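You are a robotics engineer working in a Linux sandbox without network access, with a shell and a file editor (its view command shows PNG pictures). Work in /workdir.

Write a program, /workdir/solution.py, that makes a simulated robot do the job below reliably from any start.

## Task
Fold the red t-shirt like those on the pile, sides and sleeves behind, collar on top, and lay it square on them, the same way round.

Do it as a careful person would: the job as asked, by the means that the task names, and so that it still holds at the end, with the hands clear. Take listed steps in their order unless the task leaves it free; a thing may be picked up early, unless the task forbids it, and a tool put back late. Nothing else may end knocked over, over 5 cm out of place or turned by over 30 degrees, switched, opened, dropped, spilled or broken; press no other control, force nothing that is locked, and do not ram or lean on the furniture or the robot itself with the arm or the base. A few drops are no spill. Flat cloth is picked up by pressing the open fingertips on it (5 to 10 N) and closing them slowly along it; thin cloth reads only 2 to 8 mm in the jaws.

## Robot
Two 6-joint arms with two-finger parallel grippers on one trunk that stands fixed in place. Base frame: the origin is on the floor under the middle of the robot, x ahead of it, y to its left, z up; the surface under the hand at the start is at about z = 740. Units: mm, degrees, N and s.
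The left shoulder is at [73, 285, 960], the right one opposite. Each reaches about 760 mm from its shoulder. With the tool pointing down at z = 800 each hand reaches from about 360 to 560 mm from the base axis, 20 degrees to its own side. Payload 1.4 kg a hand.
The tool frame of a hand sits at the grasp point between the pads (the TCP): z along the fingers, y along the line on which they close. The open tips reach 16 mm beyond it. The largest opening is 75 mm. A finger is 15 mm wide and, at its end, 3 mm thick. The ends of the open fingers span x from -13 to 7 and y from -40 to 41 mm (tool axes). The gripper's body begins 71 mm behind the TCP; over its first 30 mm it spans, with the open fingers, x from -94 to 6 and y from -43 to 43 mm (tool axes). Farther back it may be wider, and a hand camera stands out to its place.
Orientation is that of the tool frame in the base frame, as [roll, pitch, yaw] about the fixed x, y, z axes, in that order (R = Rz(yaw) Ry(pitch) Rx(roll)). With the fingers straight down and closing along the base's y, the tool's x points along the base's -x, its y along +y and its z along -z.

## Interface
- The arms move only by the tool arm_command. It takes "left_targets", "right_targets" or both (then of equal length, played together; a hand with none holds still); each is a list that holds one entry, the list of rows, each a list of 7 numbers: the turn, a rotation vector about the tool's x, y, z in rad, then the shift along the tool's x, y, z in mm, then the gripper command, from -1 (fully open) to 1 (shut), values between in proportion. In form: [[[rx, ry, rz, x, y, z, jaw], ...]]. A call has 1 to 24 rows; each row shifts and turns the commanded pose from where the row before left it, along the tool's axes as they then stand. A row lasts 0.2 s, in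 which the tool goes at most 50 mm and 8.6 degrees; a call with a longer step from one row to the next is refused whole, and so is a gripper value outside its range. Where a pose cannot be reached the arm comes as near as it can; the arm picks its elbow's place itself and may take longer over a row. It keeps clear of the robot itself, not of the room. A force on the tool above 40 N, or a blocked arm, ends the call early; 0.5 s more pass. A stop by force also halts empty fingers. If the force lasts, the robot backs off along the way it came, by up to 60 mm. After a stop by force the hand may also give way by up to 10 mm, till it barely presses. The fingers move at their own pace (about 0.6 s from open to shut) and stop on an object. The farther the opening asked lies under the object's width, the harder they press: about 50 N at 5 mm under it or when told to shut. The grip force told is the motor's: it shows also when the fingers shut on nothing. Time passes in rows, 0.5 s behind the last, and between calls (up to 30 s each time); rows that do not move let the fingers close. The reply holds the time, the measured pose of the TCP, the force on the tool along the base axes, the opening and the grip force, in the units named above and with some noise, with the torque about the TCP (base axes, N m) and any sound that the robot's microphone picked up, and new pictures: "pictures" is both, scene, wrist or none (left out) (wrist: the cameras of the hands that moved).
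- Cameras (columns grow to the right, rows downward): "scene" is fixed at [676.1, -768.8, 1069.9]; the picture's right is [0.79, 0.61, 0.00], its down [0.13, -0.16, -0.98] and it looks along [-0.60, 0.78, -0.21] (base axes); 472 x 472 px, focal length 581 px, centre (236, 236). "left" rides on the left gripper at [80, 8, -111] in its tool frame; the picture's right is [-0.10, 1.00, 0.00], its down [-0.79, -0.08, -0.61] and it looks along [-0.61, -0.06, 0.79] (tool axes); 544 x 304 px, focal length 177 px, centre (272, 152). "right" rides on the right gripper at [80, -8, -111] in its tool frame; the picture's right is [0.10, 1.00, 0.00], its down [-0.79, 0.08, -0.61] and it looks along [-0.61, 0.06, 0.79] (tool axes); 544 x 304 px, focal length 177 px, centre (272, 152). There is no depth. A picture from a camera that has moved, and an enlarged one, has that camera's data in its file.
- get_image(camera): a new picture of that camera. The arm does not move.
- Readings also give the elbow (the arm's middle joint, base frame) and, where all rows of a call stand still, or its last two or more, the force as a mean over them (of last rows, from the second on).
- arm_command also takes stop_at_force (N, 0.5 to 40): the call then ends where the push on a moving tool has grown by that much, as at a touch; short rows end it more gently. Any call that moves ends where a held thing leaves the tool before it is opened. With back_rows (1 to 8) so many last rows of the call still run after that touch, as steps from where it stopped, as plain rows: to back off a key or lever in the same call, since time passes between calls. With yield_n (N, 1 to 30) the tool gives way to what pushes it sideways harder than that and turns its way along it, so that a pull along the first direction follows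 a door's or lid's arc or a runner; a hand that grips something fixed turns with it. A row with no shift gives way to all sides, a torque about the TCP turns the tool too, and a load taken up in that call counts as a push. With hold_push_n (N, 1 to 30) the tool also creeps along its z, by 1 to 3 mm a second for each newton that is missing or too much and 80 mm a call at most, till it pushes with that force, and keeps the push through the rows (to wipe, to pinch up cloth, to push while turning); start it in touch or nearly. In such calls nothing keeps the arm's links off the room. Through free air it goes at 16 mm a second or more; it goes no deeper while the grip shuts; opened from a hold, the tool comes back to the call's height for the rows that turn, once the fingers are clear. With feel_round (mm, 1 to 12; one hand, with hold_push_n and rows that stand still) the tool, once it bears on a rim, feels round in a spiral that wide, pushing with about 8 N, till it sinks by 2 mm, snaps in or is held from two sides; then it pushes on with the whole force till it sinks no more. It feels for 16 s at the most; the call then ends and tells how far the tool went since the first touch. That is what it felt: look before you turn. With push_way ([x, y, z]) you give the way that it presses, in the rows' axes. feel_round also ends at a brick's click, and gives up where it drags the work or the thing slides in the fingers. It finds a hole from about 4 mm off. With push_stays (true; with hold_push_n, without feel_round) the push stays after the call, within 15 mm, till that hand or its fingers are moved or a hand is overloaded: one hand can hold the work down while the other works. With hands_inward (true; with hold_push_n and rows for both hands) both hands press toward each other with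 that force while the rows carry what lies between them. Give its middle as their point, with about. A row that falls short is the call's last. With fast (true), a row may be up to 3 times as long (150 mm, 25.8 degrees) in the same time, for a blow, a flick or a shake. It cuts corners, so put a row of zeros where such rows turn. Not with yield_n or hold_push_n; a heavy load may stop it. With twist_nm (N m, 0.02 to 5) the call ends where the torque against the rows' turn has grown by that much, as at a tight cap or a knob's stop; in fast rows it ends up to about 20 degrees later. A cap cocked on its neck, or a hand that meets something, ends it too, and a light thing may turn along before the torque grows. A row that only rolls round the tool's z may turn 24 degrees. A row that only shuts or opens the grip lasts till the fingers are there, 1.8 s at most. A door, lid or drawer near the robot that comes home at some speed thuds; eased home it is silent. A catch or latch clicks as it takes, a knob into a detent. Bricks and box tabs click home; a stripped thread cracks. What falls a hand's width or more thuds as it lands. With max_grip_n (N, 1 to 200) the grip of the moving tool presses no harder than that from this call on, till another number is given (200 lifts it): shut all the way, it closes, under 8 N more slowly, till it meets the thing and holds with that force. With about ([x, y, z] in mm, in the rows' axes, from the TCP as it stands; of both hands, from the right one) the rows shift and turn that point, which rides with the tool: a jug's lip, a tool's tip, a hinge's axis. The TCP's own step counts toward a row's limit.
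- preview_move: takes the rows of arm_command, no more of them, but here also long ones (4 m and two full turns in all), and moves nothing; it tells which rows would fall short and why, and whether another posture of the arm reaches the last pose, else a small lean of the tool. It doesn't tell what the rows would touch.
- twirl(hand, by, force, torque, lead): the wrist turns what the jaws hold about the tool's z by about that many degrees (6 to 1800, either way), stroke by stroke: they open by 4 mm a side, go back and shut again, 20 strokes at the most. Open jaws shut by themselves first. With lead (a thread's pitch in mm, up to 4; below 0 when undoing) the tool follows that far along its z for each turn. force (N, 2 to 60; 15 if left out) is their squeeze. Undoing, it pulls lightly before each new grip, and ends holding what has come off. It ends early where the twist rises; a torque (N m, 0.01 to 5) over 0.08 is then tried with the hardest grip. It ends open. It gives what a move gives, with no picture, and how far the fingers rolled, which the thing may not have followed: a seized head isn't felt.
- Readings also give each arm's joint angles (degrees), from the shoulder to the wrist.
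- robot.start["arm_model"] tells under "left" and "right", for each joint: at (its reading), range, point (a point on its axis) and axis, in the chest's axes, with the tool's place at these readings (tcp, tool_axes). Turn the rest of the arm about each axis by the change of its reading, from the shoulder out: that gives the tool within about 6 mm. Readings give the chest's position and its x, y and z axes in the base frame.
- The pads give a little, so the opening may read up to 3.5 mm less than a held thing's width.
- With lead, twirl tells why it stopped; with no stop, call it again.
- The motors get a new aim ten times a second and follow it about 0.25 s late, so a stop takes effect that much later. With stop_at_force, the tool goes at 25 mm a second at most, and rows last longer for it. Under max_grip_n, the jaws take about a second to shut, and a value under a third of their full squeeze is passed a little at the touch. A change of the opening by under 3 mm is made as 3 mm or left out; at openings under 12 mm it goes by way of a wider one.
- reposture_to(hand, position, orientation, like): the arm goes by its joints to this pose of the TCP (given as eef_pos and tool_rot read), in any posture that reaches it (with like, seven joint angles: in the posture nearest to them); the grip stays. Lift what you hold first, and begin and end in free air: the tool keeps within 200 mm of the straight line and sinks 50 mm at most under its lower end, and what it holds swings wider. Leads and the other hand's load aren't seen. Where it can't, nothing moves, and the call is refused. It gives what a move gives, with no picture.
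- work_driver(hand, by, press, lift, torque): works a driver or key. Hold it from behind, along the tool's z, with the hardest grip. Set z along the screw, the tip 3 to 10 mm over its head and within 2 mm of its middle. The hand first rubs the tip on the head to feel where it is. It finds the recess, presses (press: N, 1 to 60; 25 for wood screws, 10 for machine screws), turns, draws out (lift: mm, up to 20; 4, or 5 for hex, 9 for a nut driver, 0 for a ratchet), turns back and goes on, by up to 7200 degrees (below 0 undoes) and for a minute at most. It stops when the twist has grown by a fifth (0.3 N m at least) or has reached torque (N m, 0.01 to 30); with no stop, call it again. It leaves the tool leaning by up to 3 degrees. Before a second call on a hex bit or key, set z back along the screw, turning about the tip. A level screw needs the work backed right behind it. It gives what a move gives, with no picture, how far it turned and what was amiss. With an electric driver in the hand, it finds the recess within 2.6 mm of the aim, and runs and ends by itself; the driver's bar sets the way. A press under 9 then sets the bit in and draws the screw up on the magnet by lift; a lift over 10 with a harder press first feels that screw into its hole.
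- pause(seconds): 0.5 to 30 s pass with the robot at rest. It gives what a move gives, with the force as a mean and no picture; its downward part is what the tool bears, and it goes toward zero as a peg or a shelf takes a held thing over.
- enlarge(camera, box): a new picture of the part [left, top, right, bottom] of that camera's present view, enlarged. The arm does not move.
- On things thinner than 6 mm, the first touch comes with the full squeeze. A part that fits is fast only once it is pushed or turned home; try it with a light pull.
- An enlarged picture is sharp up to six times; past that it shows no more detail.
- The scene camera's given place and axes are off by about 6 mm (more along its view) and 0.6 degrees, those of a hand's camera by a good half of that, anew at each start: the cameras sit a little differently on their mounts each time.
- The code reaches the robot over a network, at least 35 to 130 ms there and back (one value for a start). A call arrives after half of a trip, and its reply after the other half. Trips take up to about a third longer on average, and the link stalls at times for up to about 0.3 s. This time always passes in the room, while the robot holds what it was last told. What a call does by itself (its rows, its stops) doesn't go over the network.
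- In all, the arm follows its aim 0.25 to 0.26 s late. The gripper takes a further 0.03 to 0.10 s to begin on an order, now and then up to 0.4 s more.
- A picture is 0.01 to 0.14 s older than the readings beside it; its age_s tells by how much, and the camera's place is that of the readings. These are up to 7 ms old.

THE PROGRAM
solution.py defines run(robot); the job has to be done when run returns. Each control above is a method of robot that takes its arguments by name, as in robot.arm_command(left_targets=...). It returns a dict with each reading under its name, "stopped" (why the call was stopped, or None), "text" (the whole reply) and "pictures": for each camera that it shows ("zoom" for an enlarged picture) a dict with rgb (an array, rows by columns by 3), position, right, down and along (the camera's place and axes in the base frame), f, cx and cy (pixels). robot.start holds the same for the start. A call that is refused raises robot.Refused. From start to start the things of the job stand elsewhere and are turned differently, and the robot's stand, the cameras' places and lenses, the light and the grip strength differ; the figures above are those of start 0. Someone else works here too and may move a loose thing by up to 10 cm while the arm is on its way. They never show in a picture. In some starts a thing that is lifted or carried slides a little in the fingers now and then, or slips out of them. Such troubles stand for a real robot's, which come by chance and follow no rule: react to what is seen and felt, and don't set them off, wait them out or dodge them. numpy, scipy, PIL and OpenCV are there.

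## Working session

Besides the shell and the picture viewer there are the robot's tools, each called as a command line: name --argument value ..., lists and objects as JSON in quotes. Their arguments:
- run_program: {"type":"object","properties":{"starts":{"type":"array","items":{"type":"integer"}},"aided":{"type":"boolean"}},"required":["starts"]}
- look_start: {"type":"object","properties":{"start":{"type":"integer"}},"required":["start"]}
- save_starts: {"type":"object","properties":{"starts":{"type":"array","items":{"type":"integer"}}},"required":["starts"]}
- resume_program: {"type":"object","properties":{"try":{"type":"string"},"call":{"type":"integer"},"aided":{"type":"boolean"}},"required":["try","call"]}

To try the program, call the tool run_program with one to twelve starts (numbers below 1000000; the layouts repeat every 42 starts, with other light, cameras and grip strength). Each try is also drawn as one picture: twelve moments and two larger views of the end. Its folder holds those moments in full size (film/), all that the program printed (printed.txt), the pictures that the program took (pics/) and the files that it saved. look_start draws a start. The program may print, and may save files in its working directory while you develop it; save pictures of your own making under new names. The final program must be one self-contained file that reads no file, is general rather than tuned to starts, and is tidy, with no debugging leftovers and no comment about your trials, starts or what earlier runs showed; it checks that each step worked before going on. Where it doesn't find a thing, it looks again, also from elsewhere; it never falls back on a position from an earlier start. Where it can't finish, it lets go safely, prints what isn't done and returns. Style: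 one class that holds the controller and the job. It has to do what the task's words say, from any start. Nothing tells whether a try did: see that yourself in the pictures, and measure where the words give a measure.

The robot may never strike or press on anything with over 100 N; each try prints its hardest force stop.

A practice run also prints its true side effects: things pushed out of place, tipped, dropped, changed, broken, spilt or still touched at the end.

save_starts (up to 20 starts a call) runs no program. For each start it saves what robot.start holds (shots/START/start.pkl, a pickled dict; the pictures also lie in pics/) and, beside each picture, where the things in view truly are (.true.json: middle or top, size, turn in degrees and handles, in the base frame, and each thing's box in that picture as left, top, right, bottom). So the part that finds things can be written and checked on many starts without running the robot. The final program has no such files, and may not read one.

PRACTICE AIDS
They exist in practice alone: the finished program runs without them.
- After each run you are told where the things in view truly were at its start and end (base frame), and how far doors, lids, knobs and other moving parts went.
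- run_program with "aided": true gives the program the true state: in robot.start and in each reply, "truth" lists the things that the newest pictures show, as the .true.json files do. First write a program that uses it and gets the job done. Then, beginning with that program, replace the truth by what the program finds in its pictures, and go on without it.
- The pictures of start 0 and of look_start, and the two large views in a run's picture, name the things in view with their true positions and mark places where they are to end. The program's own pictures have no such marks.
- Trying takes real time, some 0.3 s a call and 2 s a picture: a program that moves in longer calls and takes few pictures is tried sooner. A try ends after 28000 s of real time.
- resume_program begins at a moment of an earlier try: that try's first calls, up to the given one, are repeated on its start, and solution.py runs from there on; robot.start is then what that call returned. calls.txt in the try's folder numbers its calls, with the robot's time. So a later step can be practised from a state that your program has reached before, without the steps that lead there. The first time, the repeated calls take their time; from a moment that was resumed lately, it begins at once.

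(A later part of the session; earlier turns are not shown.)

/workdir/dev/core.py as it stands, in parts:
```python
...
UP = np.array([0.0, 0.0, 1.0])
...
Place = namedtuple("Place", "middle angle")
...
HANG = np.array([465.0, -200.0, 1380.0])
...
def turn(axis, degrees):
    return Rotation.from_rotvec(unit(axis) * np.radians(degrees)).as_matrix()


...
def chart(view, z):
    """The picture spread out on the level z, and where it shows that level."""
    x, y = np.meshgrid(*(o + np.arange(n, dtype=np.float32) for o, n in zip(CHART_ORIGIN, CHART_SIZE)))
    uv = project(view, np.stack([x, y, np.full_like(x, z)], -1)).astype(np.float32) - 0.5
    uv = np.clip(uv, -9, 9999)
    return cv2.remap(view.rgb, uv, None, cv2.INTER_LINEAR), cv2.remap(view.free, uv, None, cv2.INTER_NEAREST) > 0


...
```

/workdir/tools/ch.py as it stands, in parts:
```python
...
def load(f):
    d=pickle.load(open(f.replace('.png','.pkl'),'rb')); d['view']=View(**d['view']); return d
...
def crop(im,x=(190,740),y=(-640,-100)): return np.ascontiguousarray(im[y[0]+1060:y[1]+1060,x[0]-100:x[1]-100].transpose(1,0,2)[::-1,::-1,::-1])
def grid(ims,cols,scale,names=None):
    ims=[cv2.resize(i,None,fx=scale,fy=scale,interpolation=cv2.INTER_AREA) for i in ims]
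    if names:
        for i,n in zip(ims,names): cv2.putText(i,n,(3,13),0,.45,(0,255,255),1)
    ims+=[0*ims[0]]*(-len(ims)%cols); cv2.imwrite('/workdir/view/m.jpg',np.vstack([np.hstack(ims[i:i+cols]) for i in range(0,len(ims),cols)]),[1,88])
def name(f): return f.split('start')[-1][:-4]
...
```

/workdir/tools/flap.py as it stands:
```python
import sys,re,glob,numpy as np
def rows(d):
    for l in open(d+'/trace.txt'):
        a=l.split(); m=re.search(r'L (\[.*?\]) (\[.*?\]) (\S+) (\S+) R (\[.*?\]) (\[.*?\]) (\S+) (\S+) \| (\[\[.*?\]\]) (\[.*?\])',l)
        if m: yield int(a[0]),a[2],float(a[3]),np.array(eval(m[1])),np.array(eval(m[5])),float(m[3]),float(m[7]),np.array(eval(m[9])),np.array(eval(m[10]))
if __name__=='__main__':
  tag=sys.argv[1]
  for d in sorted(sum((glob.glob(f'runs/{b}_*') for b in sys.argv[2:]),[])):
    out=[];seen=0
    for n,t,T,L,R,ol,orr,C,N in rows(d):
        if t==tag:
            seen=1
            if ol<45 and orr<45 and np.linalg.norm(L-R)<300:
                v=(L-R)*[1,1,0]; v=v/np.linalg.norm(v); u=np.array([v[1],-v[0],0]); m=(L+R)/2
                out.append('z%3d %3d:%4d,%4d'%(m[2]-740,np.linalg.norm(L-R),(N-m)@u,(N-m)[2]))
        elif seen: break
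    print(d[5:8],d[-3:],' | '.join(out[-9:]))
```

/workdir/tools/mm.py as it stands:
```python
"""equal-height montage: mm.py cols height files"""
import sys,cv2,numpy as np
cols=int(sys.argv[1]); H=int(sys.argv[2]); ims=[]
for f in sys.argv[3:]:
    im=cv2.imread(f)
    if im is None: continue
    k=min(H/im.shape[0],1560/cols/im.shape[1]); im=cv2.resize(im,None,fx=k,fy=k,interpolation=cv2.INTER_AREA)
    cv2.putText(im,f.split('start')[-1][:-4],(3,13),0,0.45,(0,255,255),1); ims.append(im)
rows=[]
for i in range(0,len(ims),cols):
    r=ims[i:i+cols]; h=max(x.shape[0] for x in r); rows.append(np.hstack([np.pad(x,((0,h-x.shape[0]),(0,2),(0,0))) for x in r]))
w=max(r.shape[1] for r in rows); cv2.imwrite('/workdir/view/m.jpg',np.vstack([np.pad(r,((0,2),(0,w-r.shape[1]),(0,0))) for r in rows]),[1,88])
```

View /workdir/view/m.jpg

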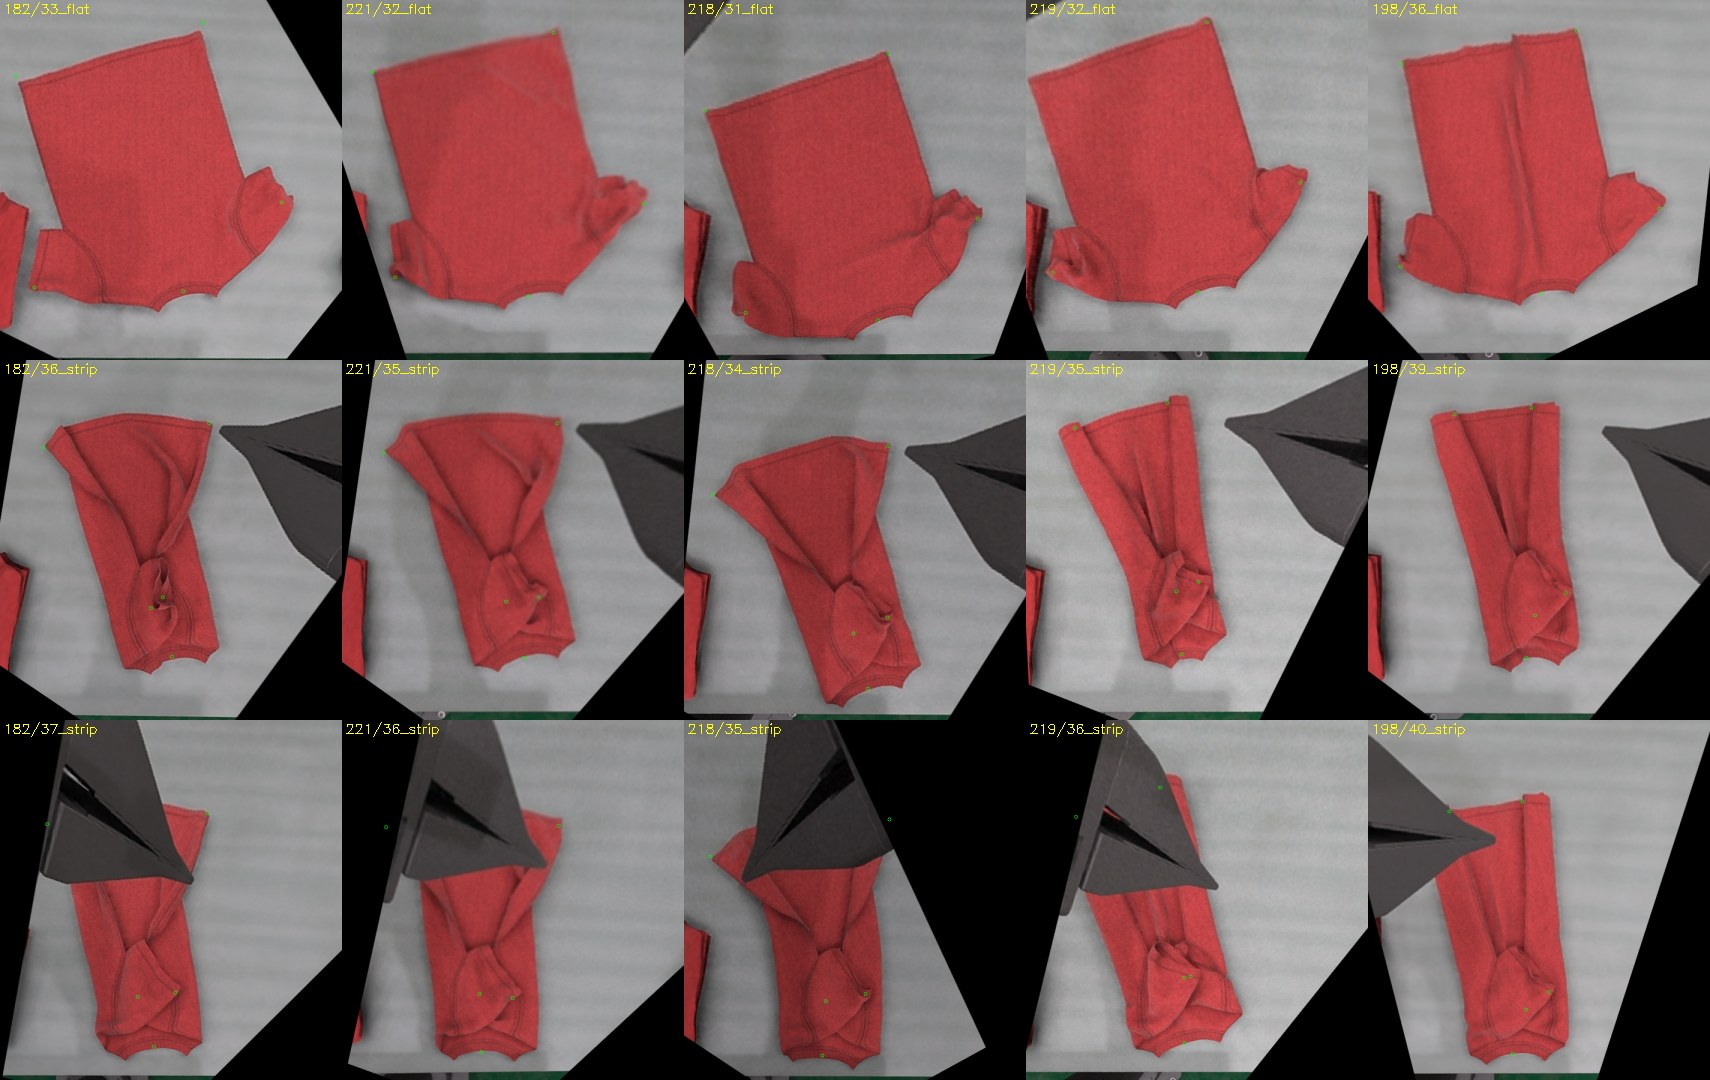

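```bash
cd /workdir; python3 - <<'E'
import glob,re
for d in sorted(glob.glob('runs/02[234]_start*')):
    L=[re.sub(r', ',',',l) for l in open(d+'/log.txt').read().split('\n')]
    st=[l for l in L if ' strip neck' in l]; fl=[l for l in L if ' flat neck' in l]
    if not st: continue
    c=eval('[['+st[0].split(' [[')[1]); f=eval('[['+fl[-1].split(' [[')[1])
    ends=[i for i,l in enumerate(L) if ' end box' in l]; out=''
    if ends:
        e=L[ends[0]-1]; cc=eval(e.split(' ')[3]); out=str([x for x in cc[:2]])+' neck '+str(cc[4][:2])+' '+L[ends[0]].split(' ')[4]
    low=[eval(l.split(' ')[3]) for l in L if re.match(r'\d+ (lower|upper) \[\[',l)]
    print(d[5:8],d[-3:],L[0][6:40].replace(' ',''),'| sl',f[2][:2],f[3][:2],'| strip',c[0][:2],c[1][:2],'m',[l.split('misfit ')[1][:4] for l in st],'|',out)
E
grep -n "def fold_hem" -A 12 dev/core22.py
```

```text
022 157 (1,0,70,90,(68,8,60),42,90,0) | sl [88, -212] [106, 232] | strip [428, 82] [371, -148] m ['0.12', '0.12'] | [[-78, 414, -217], [-4, 319, -232]] neck [-36, 391] 965.0
022 158 (1,78,110,90,(68,8,60),42,90,0) | sl [92, -192] [96, 249] | strip [411, 73] [402, 0] m ['0.11', '0.15'] | [[139, 32, -13], [142, -51, 11]] neck [108, 20] 817.0
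022 159 (2,0,90,75,(68,8,60),42,90,-6) | sl [95, -213] [82, 244] | strip [424, 60] [403, -105] m ['0.11', '0.19'] | [[116, 45, 9], [107, -123, -37]] neck [125, 6] 817.0
022 161 (1,0,70,105,(70,6,52),50,85,0) | sl [93, -181] [108, 231] | strip [428, 74] [415, -102] m ['0.22', '0.16'] | 
022 163 (1,0,110,90,(68,8,60),42,105,-6) | sl [97, -207] [89, 248] | strip [363, 194] [425, -44] m ['0.48', '0.12'] | [[113, 51, 20], [100, -123, -38]] neck [113, 6] 833.0
022 164 (1,72,70,90,(70,6,52),50,100,0) | sl [90, -203] [99, 198] | strip [409, 10] [393, -70] m ['0.16', '0.19'] | [[127, 104, -15], [101, -109, -37]] neck [91, 19] 826.0
022 165 (2,0,90,90,(70,6,52),50,85,-6) | sl [73, -185] [113, 222] | strip [392, 137] [383, -151] m ['0.14', '0.14'] | [[107, -14, 16], [129, -69, -31]] neck [111, 10] 831.0
022 166 (1,78,90,105,(68,8,60),42,90,-6) | sl [95, -208] [99, 239] | strip [400, 62] [404, -56] m ['0.13', '0.13'] | [[135, 84, -21], [128, -115, -27]] neck [121, 7] 818.0
022 167 (2,78,70,75,(68,8,60),42,105,0) | sl [103, -191] [85, 244] | strip [411, 63] [412, -49] m ['0.17'] | [[119, -5, 10], [134, -69, -23]] neck [135, -24] 845.0
022 168 (1,0,110,75,(68,8,60),42,90,0) | sl [81, -207] [111, 216] | strip [385, 160] [388, -149] m ['0.12', '0.10'] | [[106, 85, 8], [119, -76, 1]] neck [104, 2] 839.0
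023 169 (93,2,'C15S0D45C15',40) | sl [130, -188] [78, 215] | strip [415, 119] [382, -78] m ['0.50', '0.63'] | [[43, 119, -37], [50, -125, -37]] neck [115, -7] 833.0
023 170 (96,-6,'S0D45C15S0',20) | sl [107, -186] [85, 244] | strip [380, 156] [420, -89] m ['0.14'] | [[58, -4, 14], [53, -65, 15]] neck [103, 12] 829.0
023 171 (93,-6,'D45C15S0D45',40) | sl [113, -202] [90, 230] | strip [428, 62] [398, -118] m ['0.15', '0.21'] | [[45, 18, 5], [38, -45, 8]] neck [91, 18] 825.0
023 172 (96,2,'C15D45S0C15',55) | sl [105, -190] [87, 245] | strip [372, 129] [405, -118] m ['0.14'] | [[66, 70, 7], [36, -120, -37]] neck [111, 20] 820.0
023 173 (93,2,'S0C15D45S0',40) | sl [105, -232] [78, 203] | strip [385, 178] [407, -7] m ['0.38', '0.32'] | [[25, 137, -37], [63, -79, 7]] neck [122, -47] 833.0
023 174 (96,-6,'D45S0C15D45',20) | sl [121, -202] [111, 212] | strip [386, 142] [414, -104] m ['0.12', '0.18'] | [[9, 141, -37], [44, -106, -37]] neck [106, 16] 812.0
023 175 (93,-6,'C15T15S0C15',40) | sl [115, -191] [108, 227] | strip [392, 124] [403, -92] m ['0.12'] | [[63, 68, 4], [41, -64, 7]] neck [105, 13] 825.0
023 176 (96,2,'S0T15C15S0',55) | sl [91, -212] [72, 199] | strip [90, -28] [203, -191] m ['1.51', '0.58'] | 
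023 177 (93,2,'D45T15C15D45',20) | sl [105, -210] [101, 226] | strip [407, 106] [375, -169] m ['0.16', '0.15'] | [[54, 12, 8], [62, -25, 9]] neck [103, 23] 825.0
023 178 (96,-6,'C15S0T15C15',40) | sl [103, -205] [87, 247] | strip [401, 77] [356, -181] m ['0.15', '0.33'] | [[68, 49, 12], [78, -52, 8]] neck [113, 1] 823.0
023 179 (93,-6,'S0C15T15S0',55) | sl [79, -217] [76, 197] | strip [328, 242] [399, -28] m ['0.54', '0.77'] | [[22, 64, 13], [61, -81, 4]] neck [48, -22] 836.0
023 180 (93,-6,'C15D45T15C15',40) | sl [88, -196] [108, 207] | strip [375, 138] [411, -124] m ['0.13'] | [[56, 52, 11], [47, -72, 12]] neck [109, 36] 818.0
024 182 zPbaW | sl [101, -202] [87, 233] | strip [394, 137] [372, -141] m ['0.34', '0.14'] | [[-3, 130, -37], [46, -45, 8]] neck [82, 9] 822.0
024 183 cPba | sl [116, -201] [90, 236] | strip [424, 65] [412, -104] m ['0.16', '0.19'] | [[56, 47, 6], [54, -60, 9]] neck [110, 1] 820.0
024 184 zWbc | sl [132, -203] [78, 195] | strip [381, 154] [401, -89] m ['0.60', '0.29'] | [[66, 63, 11], [66, -37, 8]] neck [118, 38] 828.0
024 189 zPab | sl [111, -220] [99, 222] | strip [426, 63] [360, -158] m ['0.10', '0.13'] | [[66, 16, 8], [56, -99, 2]] neck [95, 9] 818.0
024 190 aWbc | sl [94, -195] [64, 225] | strip [421, 84] [363, -158] m ['0.72', '0.19'] | [[53, 15, 7], [28, -97, -1]] neck [117, 30] 828.0
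024 198 cWab | sl [92, -221] [92, 221] | strip [417, 87] [416, -42] m ['0.67', '0.15'] | [[65, 39, 7], [56, -49, 10]] neck [108, 4] 823.0
024 215 zWcbP | sl [109, -207] [93, 225] | strip [388, 87] [346, -198] m ['1.19', '0.69'] | [[39, 100, 4], [49, -104, -10]] neck [122, 4] 827.0
024 218 zWac | sl [103, -214] [89, 204] | strip [391, 142] [374, -160] m ['0.12', '0.25'] | [[67, 80, 5], [64, -19, 10]] neck [119, 7] 822.0
024 219 aPcbW | sl [112, -215] [113, 224] | strip [403, 121] [425, -37] m ['1.49', '0.16'] | [[58, -3, 15], [52, -98, 4]] neck [108, 13] 819.0
024 221 zPca | sl [95, -223] [86, 209] | strip [386, 150] [365, -143] m ['0.10', '0.14'] | [[27, 110, -37], [57, -45, 15]] neck [95, 12] 829.0
915:    def fold_hem(self, neck, side, half):
916-        inward = -side * heading(neck.angle + 90)
917-        self.pinch_firmly({"right": self.squarely("right", spot(neck, 345, side * 124, TABLE + 6), neck.angle)}, inward)
918-        self.turn_over(spot(neck, 345, side * (2 * half - 101), TABLE + 18), self.pose("right")[1], 22)
919-        self.let_go({"right": 58 * inward}, 30.0, -2)
920-
921-    def find_strip(self, near, length):
922-        """Place of the folded strip's neck, midway between its sides."""
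923-        patch, _ = self.survey(near, (-30, length), (-130, 150))
924-        neck, misfit = fit_edge(patch, top_edge(66, 66), near)
925-        right, left = side_edges(patch, neck, np.arange(40, 181, 20))
926-        if misfit > 1.2 or not 145 < np.median(right + left) < 225 or max(right + left) > 250:
927-            raise Setback("the sides are not folded in properly")
```

```bash
cd /workdir; F=""; for d in runs/022_start* runs/023_start*; do F="$F $(ls $d/*_end.pkl 2>/dev/null | head -1)"; done; python3 tools/ch.py 8 0.6 $F
```

```text
(no output)
```

View /workdir/view/m.jpg

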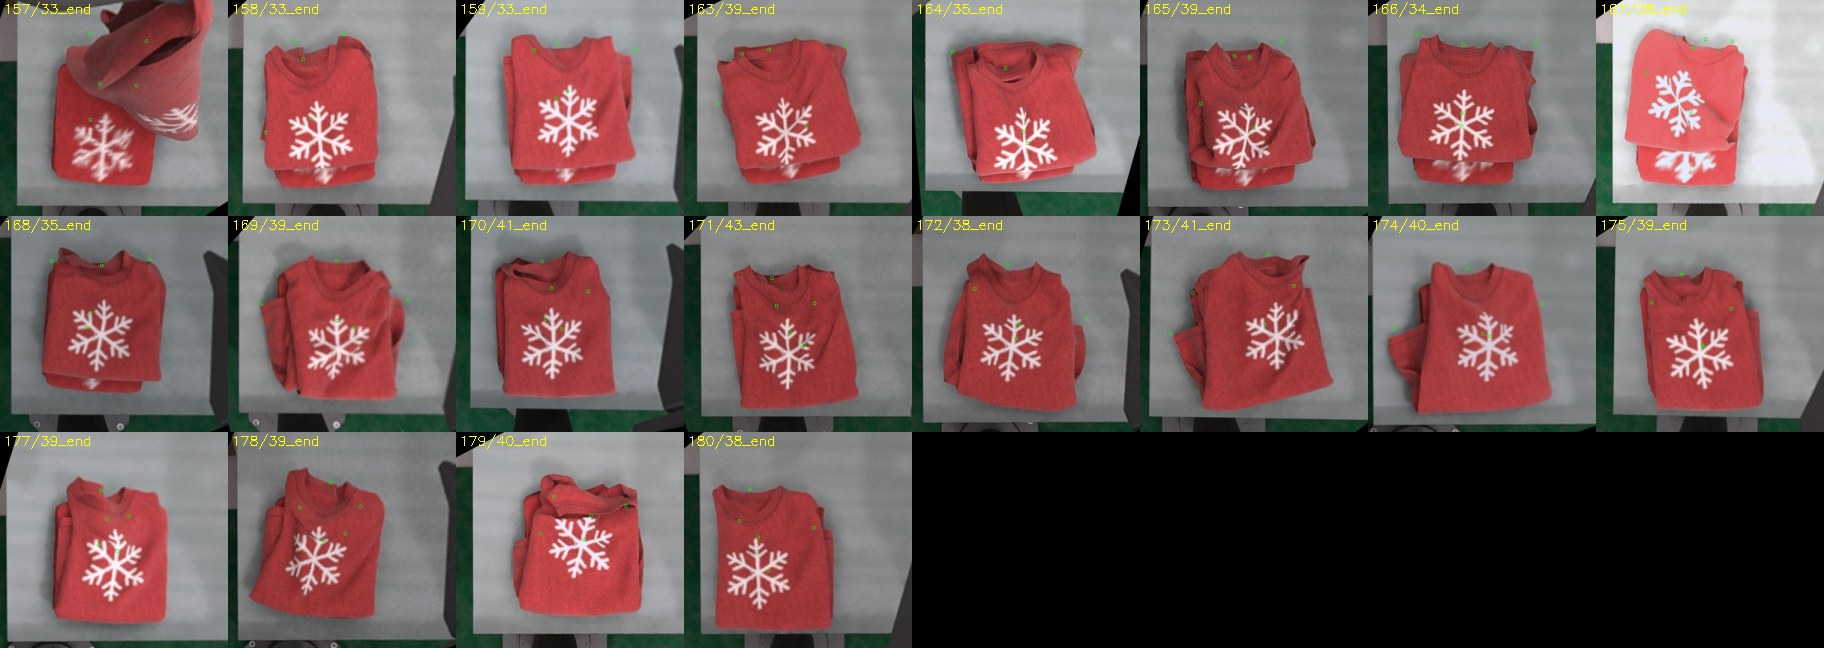

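```bash
cd /workdir; sed -n 56,90p dev/exp18.py | cut -c1-330; ls runs/018_start145 | grep png | tail -14 | tr '\n' ' '; for s in 145 146 147 148 149 151 152; do echo == $s; grep -E "halve|transfer|end|second" runs/018_start$s/log.txt | sed 's/, /,/g' | cut -c1-200 | head -14; done 2>&1 | head -90
```

```text
        short=np.clip(2*(s.fold_edge(neck,side)-core.STRIP_HALF),0,60); s.travel({'right':[(goal+short*inward,axes)]},25)
        s.let_go({'right':35*inward},30.,12)
    def halve(s,neck):
        s.tag='halve'; edge=s.place_for_shirt(0,0,115).middle[1]; mid=vec(338,min(edge,-280),TABLE); Q=Place(mid,np.clip(angle_of(s.hem-mid),-8,14)); s.say('Q',Q.middle,'%.0f'%Q.angle,s.local(Q,neck.middle),'%.0f'%neck.angle)
        s.take_top(neck,66.,8.,60.); back=-120
        s.carry((neck,45,TABLE+100,0),(Q,back,TABLE+235,0),step=25)
        for i in range(3):
            C=np.array(s.local(Q,s.corners())); hem=76 if s.dry else C[:2,0].mean(); s.say('hem',back,C.tolist(),s.local(Q,np.array([s.pose(h)[0] for h in SIDE])))
            if not s.dry and i==0: s.snap('left'); s.snap('right')
            if hem<88 or back<-150: break
            back=max(back-(hem-76),-155); s.carry((Q,back,TABLE+235,0),step=20)
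        e=hem+s.HEM_AT-34
        s.carry((Q,e-170,TABLE+195,0),(Q,e-85,TABLE+135,0),(Q,e-12,TABLE+52,2),(Q,e,TABLE+28,3),step=25); s.say('laid',e,s.local(Q,s.corners()))
        if not s.dry: s.snap('left'); s.snap('right')
        s.let_go({h:56*heading(Q.angle) for h in SIDE},30.,0)
        s.tag='packet'; near=Place(spot(Q,e+34,0,TABLE),Q.angle+180); patch,_=s.survey(near,(-40,240),(-120,120))
        if s.dry: return Place(near.middle,Q.angle),215
        N,m=core.fit_edge(patch,top_edge(66,66),near,30,12); r,l=side_edges(patch,N,[30,60,100,140,170]); u=np.arange(0,280.); L=np.median([(sample(patch,N,u,v+0*u)>.5).sum() for v in(-30,0,30)])+13
        s.say('size',r,l,L,'top',s.things['shirt']['top_z']); s.scene(area(Q.middle,150,150,760))
        if m>.8: N=near
        return Place(spot(N,0,(l-r)[:2].mean()/2,TABLE),N.angle-180),np.clip(L,200,235)
    def transfer(s,P,L):
        s.tag='lift'; v,a,b=s.G2; pile=s.pile; top=pile.middle[2]; g=(a+b)/2; e=L/2-13-g; s.N=P
        s.take_top(P,v,-a,-b)
        s.carry((P,-75,TABLE+115,0),(P,-150,TABLE+265,2),step=30); s.scene(np.r_[area(P.middle,150,130,740),area(P.middle,150,130,1000)])
        s.carry((pile,-98,top+235,2),gently=True)
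        s.carry((pile,-98,top+172,2),(pile,-25,top+125,2),(pile,e+6,top+62,2),(pile,e,top+24,2),step=25)
        s.let_go({h:s.ST*heading(pile.angle) for h in SIDE},float(s.OP),4 if s.ST else 20)
    def pat(s):
        s.tag='pat'; pile=s.pile; s.jaw['right']=70.; z=pile.middle[2]; way=[]
        for u,v in((20,0),(-35,0),(-88,-25),(-88,25)):
            way+=[(spot(pile,u,v,z+h),tool(pile.angle,0)) for h in(75,14,75)]
        s.swing({'right':s.solve('right',way[0][0]+50*UP,way[0][1])}); s.travel({'right':way},30)
run=quiet(Exp)
30_halve.png 31_halve.png 32_halve.png 33_packet.png 34_packet_scene.png 35_lift_scene.png 36_lift_scene.png 37_lift.png 38_lift.png 39_end.png 40_end_scene.png 41_end.png 42_end_scene.png film.png == 145
258 halve Q [ 338. -280.  740.] 8 [-93,-43,0] 13
270 halve pinch l [33,66,24] slide [ 5.  1. -6.] r 603 t 5.0 3.5 56.1
274 halve pinch r [36,-64,19] slide [  3.   5. -13.] r 259 t 4.6 3.8 56.4
278 halve hem -120 [[102,-18,12],[83,-153,6],[-91,8,186],[-84,-41,175],[-149,12,221]] [[-119,66,231],[-121,-64,233]]
279 halve hem -136.5 [[82,-19,12],[65,-153,5],[-107,8,192],[-99,-39,180],[-165,11,226]] [[-137,66,237],[-137,-67,236]]
282 halve laid 59.5 [[85,-18,10],[62,-154,6],[49,11,14],[61,-36,5],[30,12,39]]
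344 end [[-52,351,179],[-61,-381,186]] [[23,-1,4],[26,-39,4],[2,6,7],[4,11,4],[97,17,4]] [0.0,50.4]
344 end box [[-86,81,11],[-93,-66,22],[95,-60,4],[92,95,17]] 833.0 [0,1,-8]
362 end [[-53,353,180],[-66,-383,183]] [[23,-2,4],[26,-39,4],[2,7,6],[4,11,4],[97,17,4]] [0.0,70.3]
362 end box [[-89,81,8],[-99,-65,18],[95,-60,3],[94,95,18]] 828.0 [0,1,-8]
== 146
252 halve Q [ 338. -280.  740.] 9 [-102,-40,0] 13
261 halve pinch l [33,74,25] slide [ -5.  -0. -11.] r 599 t 4.5 3.6 39.5
264 halve pinch r [33,-57,19] slide [  2.   4. -12.] r 248 t 3.8 3.2 45.2
268 halve hem -120 [[88,-39,10],[101,-119,11],[-88,28,146],[-71,-39,180],[-143,-5,204]] [[-119,66,232],[-121,-66,234]]
269 halve hem -138.5 [[69,-38,10],[81,-117,11],[-104,30,150],[-89,-35,182],[-161,-7,207]] [[-138,66,236],[-137,-67,237]]
272 halve laid 53.0 [[67,-37,7],[79,-120,13],[2,40,23],[40,-43,9],[22,0,38]]
340 end [[-36,372,187],[-32,-366,183]] [[-8,-30,4],[71,-92,8],[-58,61,40],[-32,52,4],[90,8,21]] [0.0,29.9]
340 end box [[-80,94,12],[-58,-97,12],[68,-97,-2],[131,65,8]] 844.0 [4,4,-8]
362 end [[-34,370,186],[-34,-366,178]] [[-9,-31,4],[55,-104,-10],[-57,66,25],[-32,52,4],[90,9,21]] [0.0,69.8]
362 end box [[-60,-98,7],[55,-104,-10],[129,70,8],[-82,94,7]] 829.0 [4,4,-8]
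== 147
280 halve Q [ 338.  -287.6  740. ] -8 [-121,-53,0] -7
290 halve pinch l [35,68,26] slide [  0.   0. -13.] r 595 t 4.4 4.3 59.9
298 halve pinch r [34,-63,20] slide [  3.   5. -14.] r 199 t 8.7 8.0 6.3
302 halve hem -120 [[121,97,12],[89,-94,22],[-49,-31,143],[-48,35,163],[-145,4,220]] [[-120,65,231],[-120,-65,233]]
304 halve hem -149.0 [[77,105,12],[52,-88,22],[-74,-36,145],[-81,36,165],[-174,4,221]] [[-150,65,235],[-148,-66,236]]
306 halve laid 50.5 [[79,105,13],[54,-85,9],[28,-30,4],[25,58,5],[26,6,42]]
    if s.FIN=='E': s.transfer(*s.halve(neck))
  File "solution.py",line 79,in transfer
    self.send(rows)
  File "/workdir/dev/core.py",line 426,in send
== 148
324 halve Q [ 338.  -285.8  740. ] -8 [-146,-65,0] -8
331 halve pinch l [36,67,70] slide [0. 0. 0.] r 597 t 0.8 52.2 0.2
334 halve pinch r [34,-62,26] slide [  1.   4. -18.] r 179 t 3.8 4.3 46.6
343 halve pinch l [38,69,69] slide [0. 0. 0.] r 596 t 0.8 57.4 0.0
348 halve pinch r [40,-63,27] slide [  4.   7. -18.] r 185 t 4.9 4.7 55.1
355 halve pinch l [46,67,61] slide [ 0.  0. -0.] r 601 t 0.7 64.3 0.1
364 halve pinch r [47,-63,20] slide [  3.   9. -12.] r 191 t 9.0 6.1 38.6
    if s.FIN=='E': s.transfer(*s.halve(neck))
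  File "solution.py",line 60,in halve
== 149
277 halve Q [ 338. -280.  740.] 5 [-118,-31,0] -1
290 halve pinch l [34,74,22] slide [ 1.  1. -8.] r 591 t 8.4 6.7 8.5
299 halve pinch r [35,-58,20] slide [  2.   5. -12.] r 216 t 8.6 6.5 12.5
302 halve hem -120 [[96,-3,12],[97,-67,31],[-92,23,164],[-80,-32,174],[-142,4,221]] [[-120,65,229],[-120,-65,236]]
303 halve hem -140.5 [[75,2,12],[75,-62,31],[-111,25,165],[-95,-27,176],[-161,3,221]] [[-140,66,232],[-139,-65,235]]
306 halve laid 53.0 [[76,2,9],[73,-60,20],[18,30,14],[41,-26,8],[31,5,36]]
377 end [[-54,373,186],[-19,-366,183]] [[-12,46,25],[80,-37,32],[16,48,25],[-40,29,33],[103,11,4]] [0.0,60.5]
377 end box [[-99,73,23],[-60,-111,26],[116,-53,21],[65,100,14]] 828.0 [3,3,-8]
398 end [[-55,371,184],[-23,-364,187]] [[-11,45,22],[80,-37,32],[15,48,20],[-40,28,27],[103,11,4]] [0.0,69.6]
398 end box [[-108,58,13],[-60,-111,25],[117,-53,21],[80,93,16]] 826.0 [3,3,-8]
== 151
287 halve Q [ 338. -280.  740.] -2 [-100,-50,0] 2
299 halve pinch l [34,65,25] slide [ 3. -2. -8.] r 599 t 8.8 6.6 7.0
305 halve pinch r [33,-65,21] slide [  3.   3. -15.] r 230 t 5.5 3.6 32.3
308 halve hem -120 [[108,-24,9],[107,-125,7],[-88,27,146],[-71,-42,179],[-144,10,216]] [[-118,64,226],[-120,-65,232]]
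309 halve hem -151.5 [[60,-17,9],[61,-118,7],[-123,32,153],[-102,-36,187],[-176,11,223]] [[-152,67,236],[-150,-65,237]]
312 halve laid 38.5 [[60,-17,9],[65,-113,7],[-1,35,23],[47,29,8],[15,9,40]]
368 end [[-12,374,183],[-89,-347,184]] [[-59,-95,-8],[105,-81,27],[8,17,10],[14,95,-12],[117,19,26]] [0.0,50.1]
368 end box [[-59,74,16],[-80,-98,-3],[108,-90,21],[123,79,17]] 838.0 [3,-1,-8]
388 end [[-12,376,185],[-90,-349,182]] [[-59,-96,-8],[108,-82,22],[8,16,10],[14,95,-12],[117,19,26]] [0.0,70.2]
388 end box [[-59,74,15],[-80,-98,-3],[109,-92,16],[123,79,17]] 835.0 [3,-1,-8]
== 152
276 halve Q [ 338. -280.  740.] 1 [-111,-54,0] 5
291 halve pinch l [33,62,24] slide [ 2.  3. -8.] r 603 t 8.8 8.7 5.7
295 halve pinch r [33,-68,20] slide [  0.   3. -13.] r 229 t 4.1 4.6 42.5
299 halve hem -120 [[102,-17,12],[78,-122,27],[-104,27,162],[-73,24,168],[-141,9,211]] [[-119,63,227],[-121,-65,234]]
300 halve hem -134.0 [[87,-15,11],[61,-119,26],[-117,29,168],[-87,28,174],[-155,10,216]] [[-133,67,232],[-134,-65,236]]
303 halve laid 60.0 [[88,-16,13],[62,-119,17],[24,25,14],[72,-6,15],[34,11,30]]
354 end [[-36,381,184],[-72,-350,184]] [[-62,-110,24],[-169,-116,-17],[2,4,4],[19,37,3],[100,14,28]] [0.0,60.0]
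354 end box [[-176,-44,-8],[-162,-127,-36],[104,-60,16],[99,92,33]] 837.0 [1,3,-8]
371 end [[-39,379,181],[-70,-351,180]] [[-49,-110,20],[-170,-115,-17],[2,4,4],[19,37,3],[100,12,27]] [0.0,69.9]
371 end box [[-177,-43,-11],[-162,-127,-37],[104,-61,16],[102,91,33]] 837.0 [1,3,-8]
```

```bash
cd /workdir; python3 - <<'E'
import sys,glob; sys.path[:0]=['tools','dev']
from ch import *
rows=[[],[],[]];nm=[[],[],[]]
for s in (145,146,147,149,151,152):
    for i,pat in enumerate(('strip','packet','end')):
        fs=sorted(glob.glob(f'runs/018_start{s}/*_{pat}.pkl'))
        if not fs: rows[i].append(np.zeros((400,400,3),np.uint8)); nm[i].append(''); continue
        f=fs[0] if i==0 else fs[-1]; d=load(f); rgb=chart(d['view'],(744,760,800)[i])[0]
        im=crop(rgb,*(((190,750),(-600,-40)),((150,550),(-490,-90)),((160,560),(-220,180)))[i]); rows[i].append(cv2.resize(im,(400,400))); nm[i].append(name(f))
grid(sum(rows,[]),6,0.72,sum(nm,[]))
E
```

```text
(no output)
```

View /workdir/view/m.jpg

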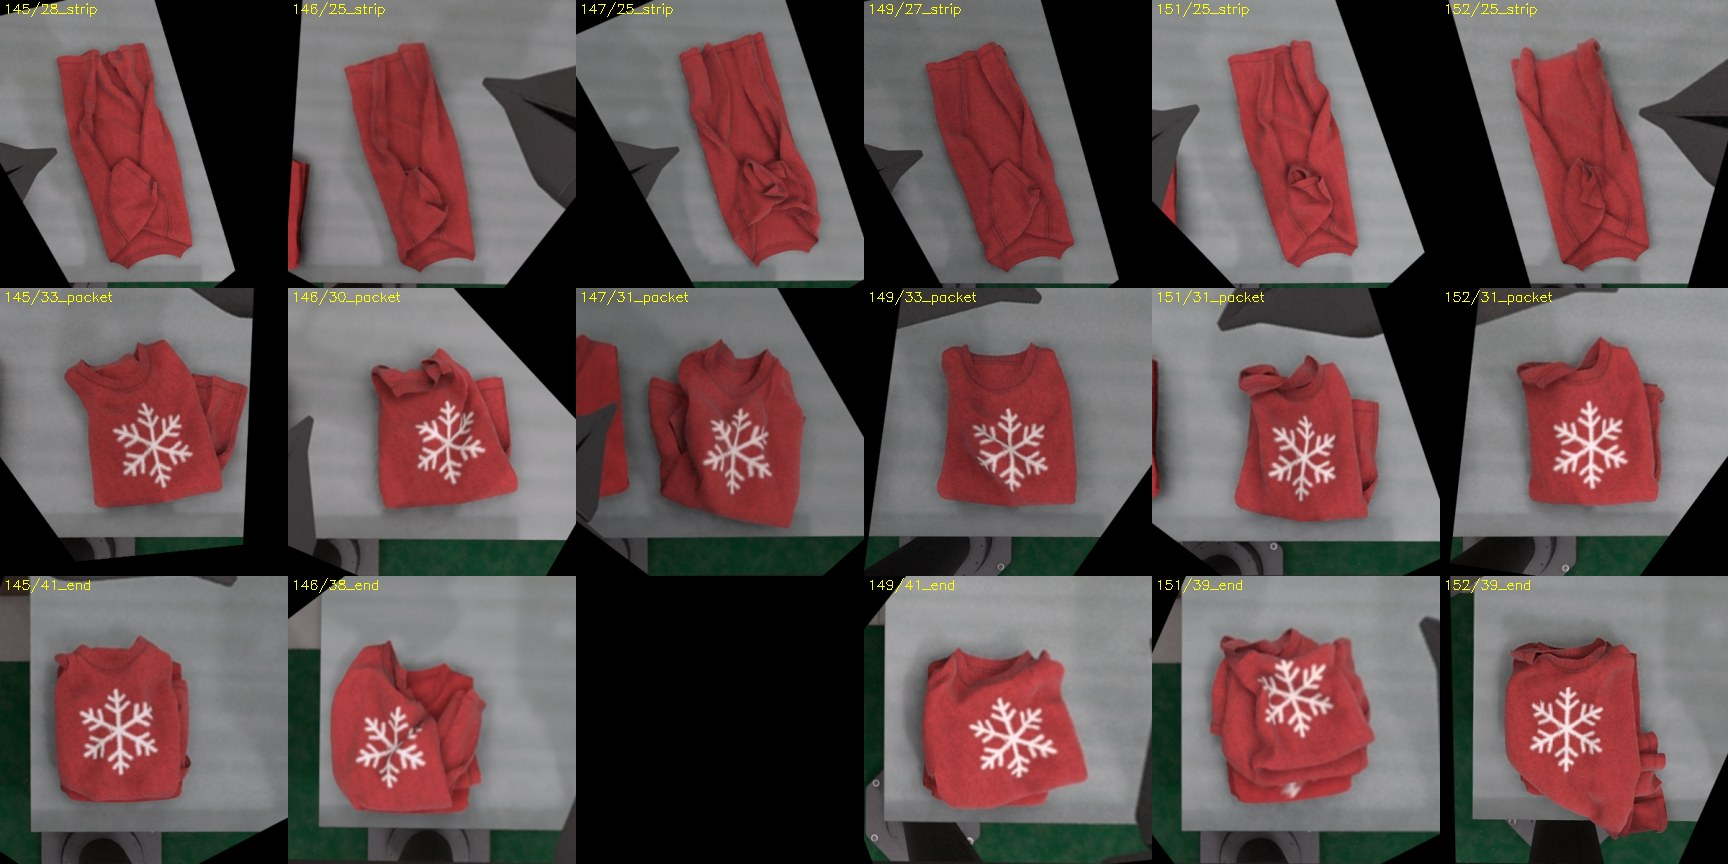

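```bash
cd /workdir; cat > tools/hang.py <<'E'
import sys,re,glob,pickle,numpy as np
sys.path[:0]=['/workdir/dev','/workdir/tools']
from ch import *
from flap import rows
for d in sorted(sum((glob.glob(f'runs/{b}_*') for b in sys.argv[1:]),[])):
    fs=sorted(glob.glob(d+'/*_end.pkl'))
    if not fs: continue
    D=load(fs[0]); P=Place(*D['pile']); off=D['off']; R=turn(UP,P.angle); out=[]; last=None
    for n,t,T,L,Rr,ol,orr,C,N in rows(d):
        if t in('lower','upper'):
            h=((L+Rr)/2-P.middle)@R; c=((C+off-P.middle)@R).round().astype(int)
            if h[2]>380 and last!='hang' and last is not None and last[0]>380: out.append('\n     HANG %s %s sl %s %s'%(c[0,:3],c[1,:3],c[2,:2],c[3,:2])); last='hang'; continue
            if h[0]<-130 and h[2]>170: out.append('-> %s %s'%(c[0],c[1]))
            if last!='hang' or h[2]<380: last=(h[2],)
    print(d[5:8],d[-3:],open(d+'/log.txt').readline()[6:40].strip(),*out)
E
python3 tools/hang.py 023 024 | tr -s ' ' | cut -c1-150
```

```text
023 169 (93, 2, 'C15 S0 D45 C15', 40) 
 HANG [ 89 130 53] [ 90 -50 30] sl [ 72 -33] [56 6] -> [ 50 128 -37] [ 54 -88 17] -> [ 50 128 -37] [ 54 -88 17] 
 HANG [ 95 109 48] [ 73 -73 27] sl [ 51 -36] [26 -7] -> [ 74 100 -26] [ 42 -115 1] -> [ 74 100 -26] [ 41 -116 2] 
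 HANG [119 117 46] [123 -78 29] sl [ 94 -34] [66 -5] -> [ 43 118 -37] [ 47 -130 -37] -> [ 43 118 -37] [ 47 -130 -37] 
 HANG [ 7 116 31] [ 32 -28 38] sl [ 31 -15] [35 43] -> [-13 105 -35] [ 2 -77 19] -> [-13 105 -35] [ 2 -77 19]
023 170 (96, -6, 'S0 D45 C15 S0', 20) 
 HANG [57 3 35] [ 63 -43 39] sl [67 0] [33 82] -> [52 10 10] [ 49 -69 28] -> [52 10 10] [ 49 -69 28] 
 HANG [ 85 -11 28] [112 -53 34] sl [ 84 -18] [107 32] -> [59 -7 14] [ 53 -76 27] -> [59 -7 14] [ 53 -76 27] 
 HANG [ 52 -12 29] [ 70 -61 37] sl [ 49 -21] [77 5] -> [58 -5 20] [ 53 -69 27] -> [58 -5 20] [ 53 -69 27] 
 HANG [-8 75 20] [ 19 -59 45] sl [ 10 -21] [20 70] -> [-19 90 4] [ -7 -70 33] -> [-19 90 4] [ -7 -70 33]
023 171 (93, -6, 'D45 C15 S0 D45', 40) 
 HANG [86 14 48] [ 89 -39 31] sl [71 3] [117 -12] -> [60 23 16] [ 63 -56 19] -> [60 23 16] [ 63 -56 19] 
 HANG [40 8 43] [ 53 -44 28] sl [ 47 -11] [ 76 -13] -> [48 15 14] [ 49 -52 16] -> [48 15 14] [ 49 -52 16] 
 HANG [20 3 43] [ 37 -44 27] sl [ 25 -13] [53 -9] -> [43 20 7] [ 41 -46 16] -> [43 20 8] [ 41 -46 16] 
 HANG [ 60 101 12] [ 56 -57 21] sl [53 -7] [ 63 106] -> [ -6 103 -37] [ 13 -62 14] -> [ -6 103 -37] [ 13 -62 14]
023 172 (96, 2, 'C15 D45 S0 C15', 55) 
 HANG [89 82 43] [ 80 -53 39] sl [ 76 -45] [ 70 -14] -> [ 53 111 -37] [ 40 -97 12] -> [ 53 111 -37] [ 40 -97 12] 
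 HANG [108 76 38] [112 -71 40] sl [107 -15] [89 -8] -> [87 87 4] [ 61 -120 -22] -> [87 87 4] [ 61 -122 -24] 
 HANG [57 76 34] [ 67 -74 40] sl [ 51 -10] [26 -7] -> [65 70 9] [ 38 -113 -25] -> [65 70 9] [ 37 -112 -34] 
 HANG [27 85 55] [ 5 -100 41] sl [ 63 -33] [39 60] -> [-89 123 -37] [-20 -92 1] -> [-89 123 -37] [-20 -92 1]
023 173 (93, 2, 'S0 C15 D45 S0', 40) 
 HANG [66 41 65] [ 62 -34 41] sl [ 66 -53] [ 9 90] -> [31 95 22] [ 58 -88 8] -> [31 96 22] [ 58 -88 8] 
 HANG [67 32 60] [ 83 -60 38] sl [ 69 -39] [26 81] -> [ 34 101 13] [ 55 -79 11] -> [ 34 101 13] [ 55 -79 11] 
 HANG [110 20 63] [118 -60 37] sl [ 96 -30] [57 79] -> [ 26 138 -37] [ 65 -80 17] -> [ 26 138 -37] [ 65 -80 17] 
 HANG [-16 152 82] [-26 -88 42] sl [ 33 -100] [47 33] -> [-90 145 -37] [-63 -99 -3] -> [-90 145 -37] [-63 -99 -3]
023 174 (96, -6, 'D45 S0 C15 D45', 20) 
 HANG [103 96 43] [113 -93 34] sl [93 -7] [108 -34] -> [ 38 147 -37] [ 66 -113 -36] -> [ 38 147 -37] [ 66 -112 -36] 
 HANG [59 96 35] [ 64 -114 29] sl [18 -8] [ 48 -27] -> [ 8 132 -37] [ 33 -101 -35] -> [ 8 132 -37] [ 33 -101 -35] 
 HANG [65 96 37] [ 80 -104 29] sl [36 -3] [ 63 -25] -> [ 9 141 -37] [ 44 -105 -37] -> [ 9 141 -37] [ 44 -105 -37] 
 HANG [-18 94 29] [ 70 -99 31] sl [51 6] [67 52] -> [-18 92 -7] [-25 -93 -37] -> [-18 92 -7] [-25 -93 -37]
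023 175 (93, -6, 'C15 T15 S0 C15', 40) 
 HANG [76 75 39] [ 52 -23 44] sl [49 3] [ 77 -13] -> [63 83 4] [ 49 -37 15] -> [63 83 4] [ 49 -37 15] 
 HANG [80 43 37] [ 61 -38 46] sl [48 -8] [ 70 -19] -> [65 61 4] [ 41 -52 19] -> [65 61 4] [ 41 -52 19] 
 HANG [60 57 32] [ 38 -33 39] sl [ 28 -10] [ 44 -17] -> [62 67 5] [ 40 -61 16] -> [62 67 5] [ 40 -61 16] 
 HANG [-29 67 16] [ 22 -87 41] sl [ 52 -53] [31 53] -> [-30 79 4] [ 2 -95 3] -> [-30 79 4] [ 2 -95 3]
023 177 (93, 2, 'D45 T15 C15 D45', 20) 
 HANG [136 68 49] [129 -39 33] sl [85 18] [ 94 -27] -> [75 51 6] [ 73 -18 22] -> [75 51 6] [ 73 -18 22] 
 HANG [46 5 37] [ 83 -32 31] sl [48 16] [ 59 -27] -> [56 17 16] [ 64 -23 16] -> [56 17 16] [ 64 -23 16] 
 HANG [51 12 38] [ 76 -35 26] sl [57 20] [ 61 -10] -> [53 14 14] [ 60 -27 15] -> [53 14 14] [ 60 -27 15] 
 HANG [33 68 8] [ 55 -110 29] sl [59 14] [ 70 108] -> [24 95 2] [ 4 -120 -31] -> [24 95 2] [ 4 -120 -31]
023 178 (96, -6, 'C15 S0 T15 C15', 40) 
 HANG [69 12 49] [ 88 -43 26] sl [ 75 -24] [93 9] -> [55 50 16] [ 66 -69 23] -> [55 49 16] [ 66 -70 23] 
 HANG [45 18 44] [ 70 -48 23] sl [ 47 -34] [ 65 -11] -> [57 31 6] [ 71 -58 12] -> [57 31 6] [ 71 -58 12] 
 HANG [67 14 43] [ 96 -55 30] sl [ 60 -30] [76 -4] -> [68 48 25] [ 79 -52 17] -> [68 48 25] [ 79 -52 17] 
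 HANG [ 45 -78 234] [ 16 -50 392] sl [ 4 -24] [22 25] -> [-97 -63 14] [-149 -50 185] -> [-97 -63 14] [-149 -49 185]
023 179 (93, -6, 'S0 C15 T15 S0', 55) 
 HANG [96 88 93] [ 59 -61 32] sl [71 13] [38 60] -> [63 87 6] [ 55 -66 12] -> [63 87 6] [ 55 -66 12] 
 HANG [75 55 81] [ 70 -66 29] sl [80 -8] [72 51] -> [29 64 12] [ 60 -82 5] -> [29 64 12] [ 60 -82 5] 
 HANG [70 48 80] [ 90 -70 34] sl [68 -2] [65 52] -> [20 64 20] [ 63 -78 5] -> [20 64 20] [ 63 -78 5] 
 HANG [-33 141 80] [ 1 -88 44] sl [12 -8] [55 97] -> [-53 132 -38] [ -7 -83 5] -> [-53 132 -38] [ -7 -83 5]
023 180 (93, -6, 'C15 D45 T15 C15', 40) 
 HANG [78 36 33] [ 75 -51 39] sl [49 24] [74 -6] -> [60 80 19] [ 33 -106 -1] -> [60 80 19] [ 33 -106 -2] 
 HANG [94 37 26] [115 -63 41] sl [70 21] [79 -6] -> [68 65 22] [ 59 -83 22] -> [68 65 22] [ 59 -83 23] 
 HANG [68 30 30] [ 87 -58 39] sl [40 18] [55 1] -> [54 53 22] [ 46 -73 21] -> [54 53 22] [ 46 -73 21] 
 HANG [ 7 72 6] [ 16 -81 49] sl [20 19] [ 31 107] -> [ 5 68 6] [ -4 -75 14] -> [ 5 68 6] [ -4 -75 14]
024 182 zPbaW 
 HANG [ 70 138 66] [ 82 -24 37] sl [55 23] [92 19] -> [ -5 129 -37] [ 47 -45 14]
024 183 cPba 
 HANG [88 45 63] [ 86 -14 32] sl [ 55 -26] [66 29] -> [54 48 13] [ 55 -65 19]
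024 184 zWbc 
 HANG [74 99 60] [ 62 -23 28] sl [ 91 -72] [59 8] -> [66 66 25] [ 66 -28 26]
024 189 zPab 
 HANG [74 -6 50] [ 69 -52 39] sl [ 82 -15] [63 51] -> [64 16 12] [ 56 -98 14]
024 190 aWbc 
 HANG [58 -3 53] [ 126 -104 88] sl [ 59 -14] [76 36] -> [52 15 19] [ 29 -95 -1]
024 198 cWab 
 HANG [82 67 56] [ 81 -39 49] sl [68 5] [87 6] -> [64 42 8] [ 57 -50 15]
024 215 zWcbP 
 HANG [99 73 62] [101 -63 37] sl [65 11] [ 87 -43] -> [ 39 101 9] [ 50 -107 -4]
024 218 zWac 
 HANG [99 63 41] [86 -9 35] sl [59 13] [ 74 -47] -> [67 74 14] [ 62 -19 20]
024 219 aPcbW 
 HANG [ 55 -17 46] [101 -58 37] sl [53 16] [86 66] -> [57 -1 22] [ 52 -98 13]
024 221 zPca 
 HANG [ 85 119 53] [ 74 -42 46] sl [51 28] [86 -4] -> [ 27 110 -37] [ 53 -47 24]
```

```bash
cd /workdir; F=""; for s in 170 172 174 175; do F="$F $(ls runs/023_start$s/*_lower.png | head -2) $(ls runs/023_start$s/*_upper.png | head -1)"; done; python3 tools/mm.py 3 280 $F
```

```text
(no output)
```

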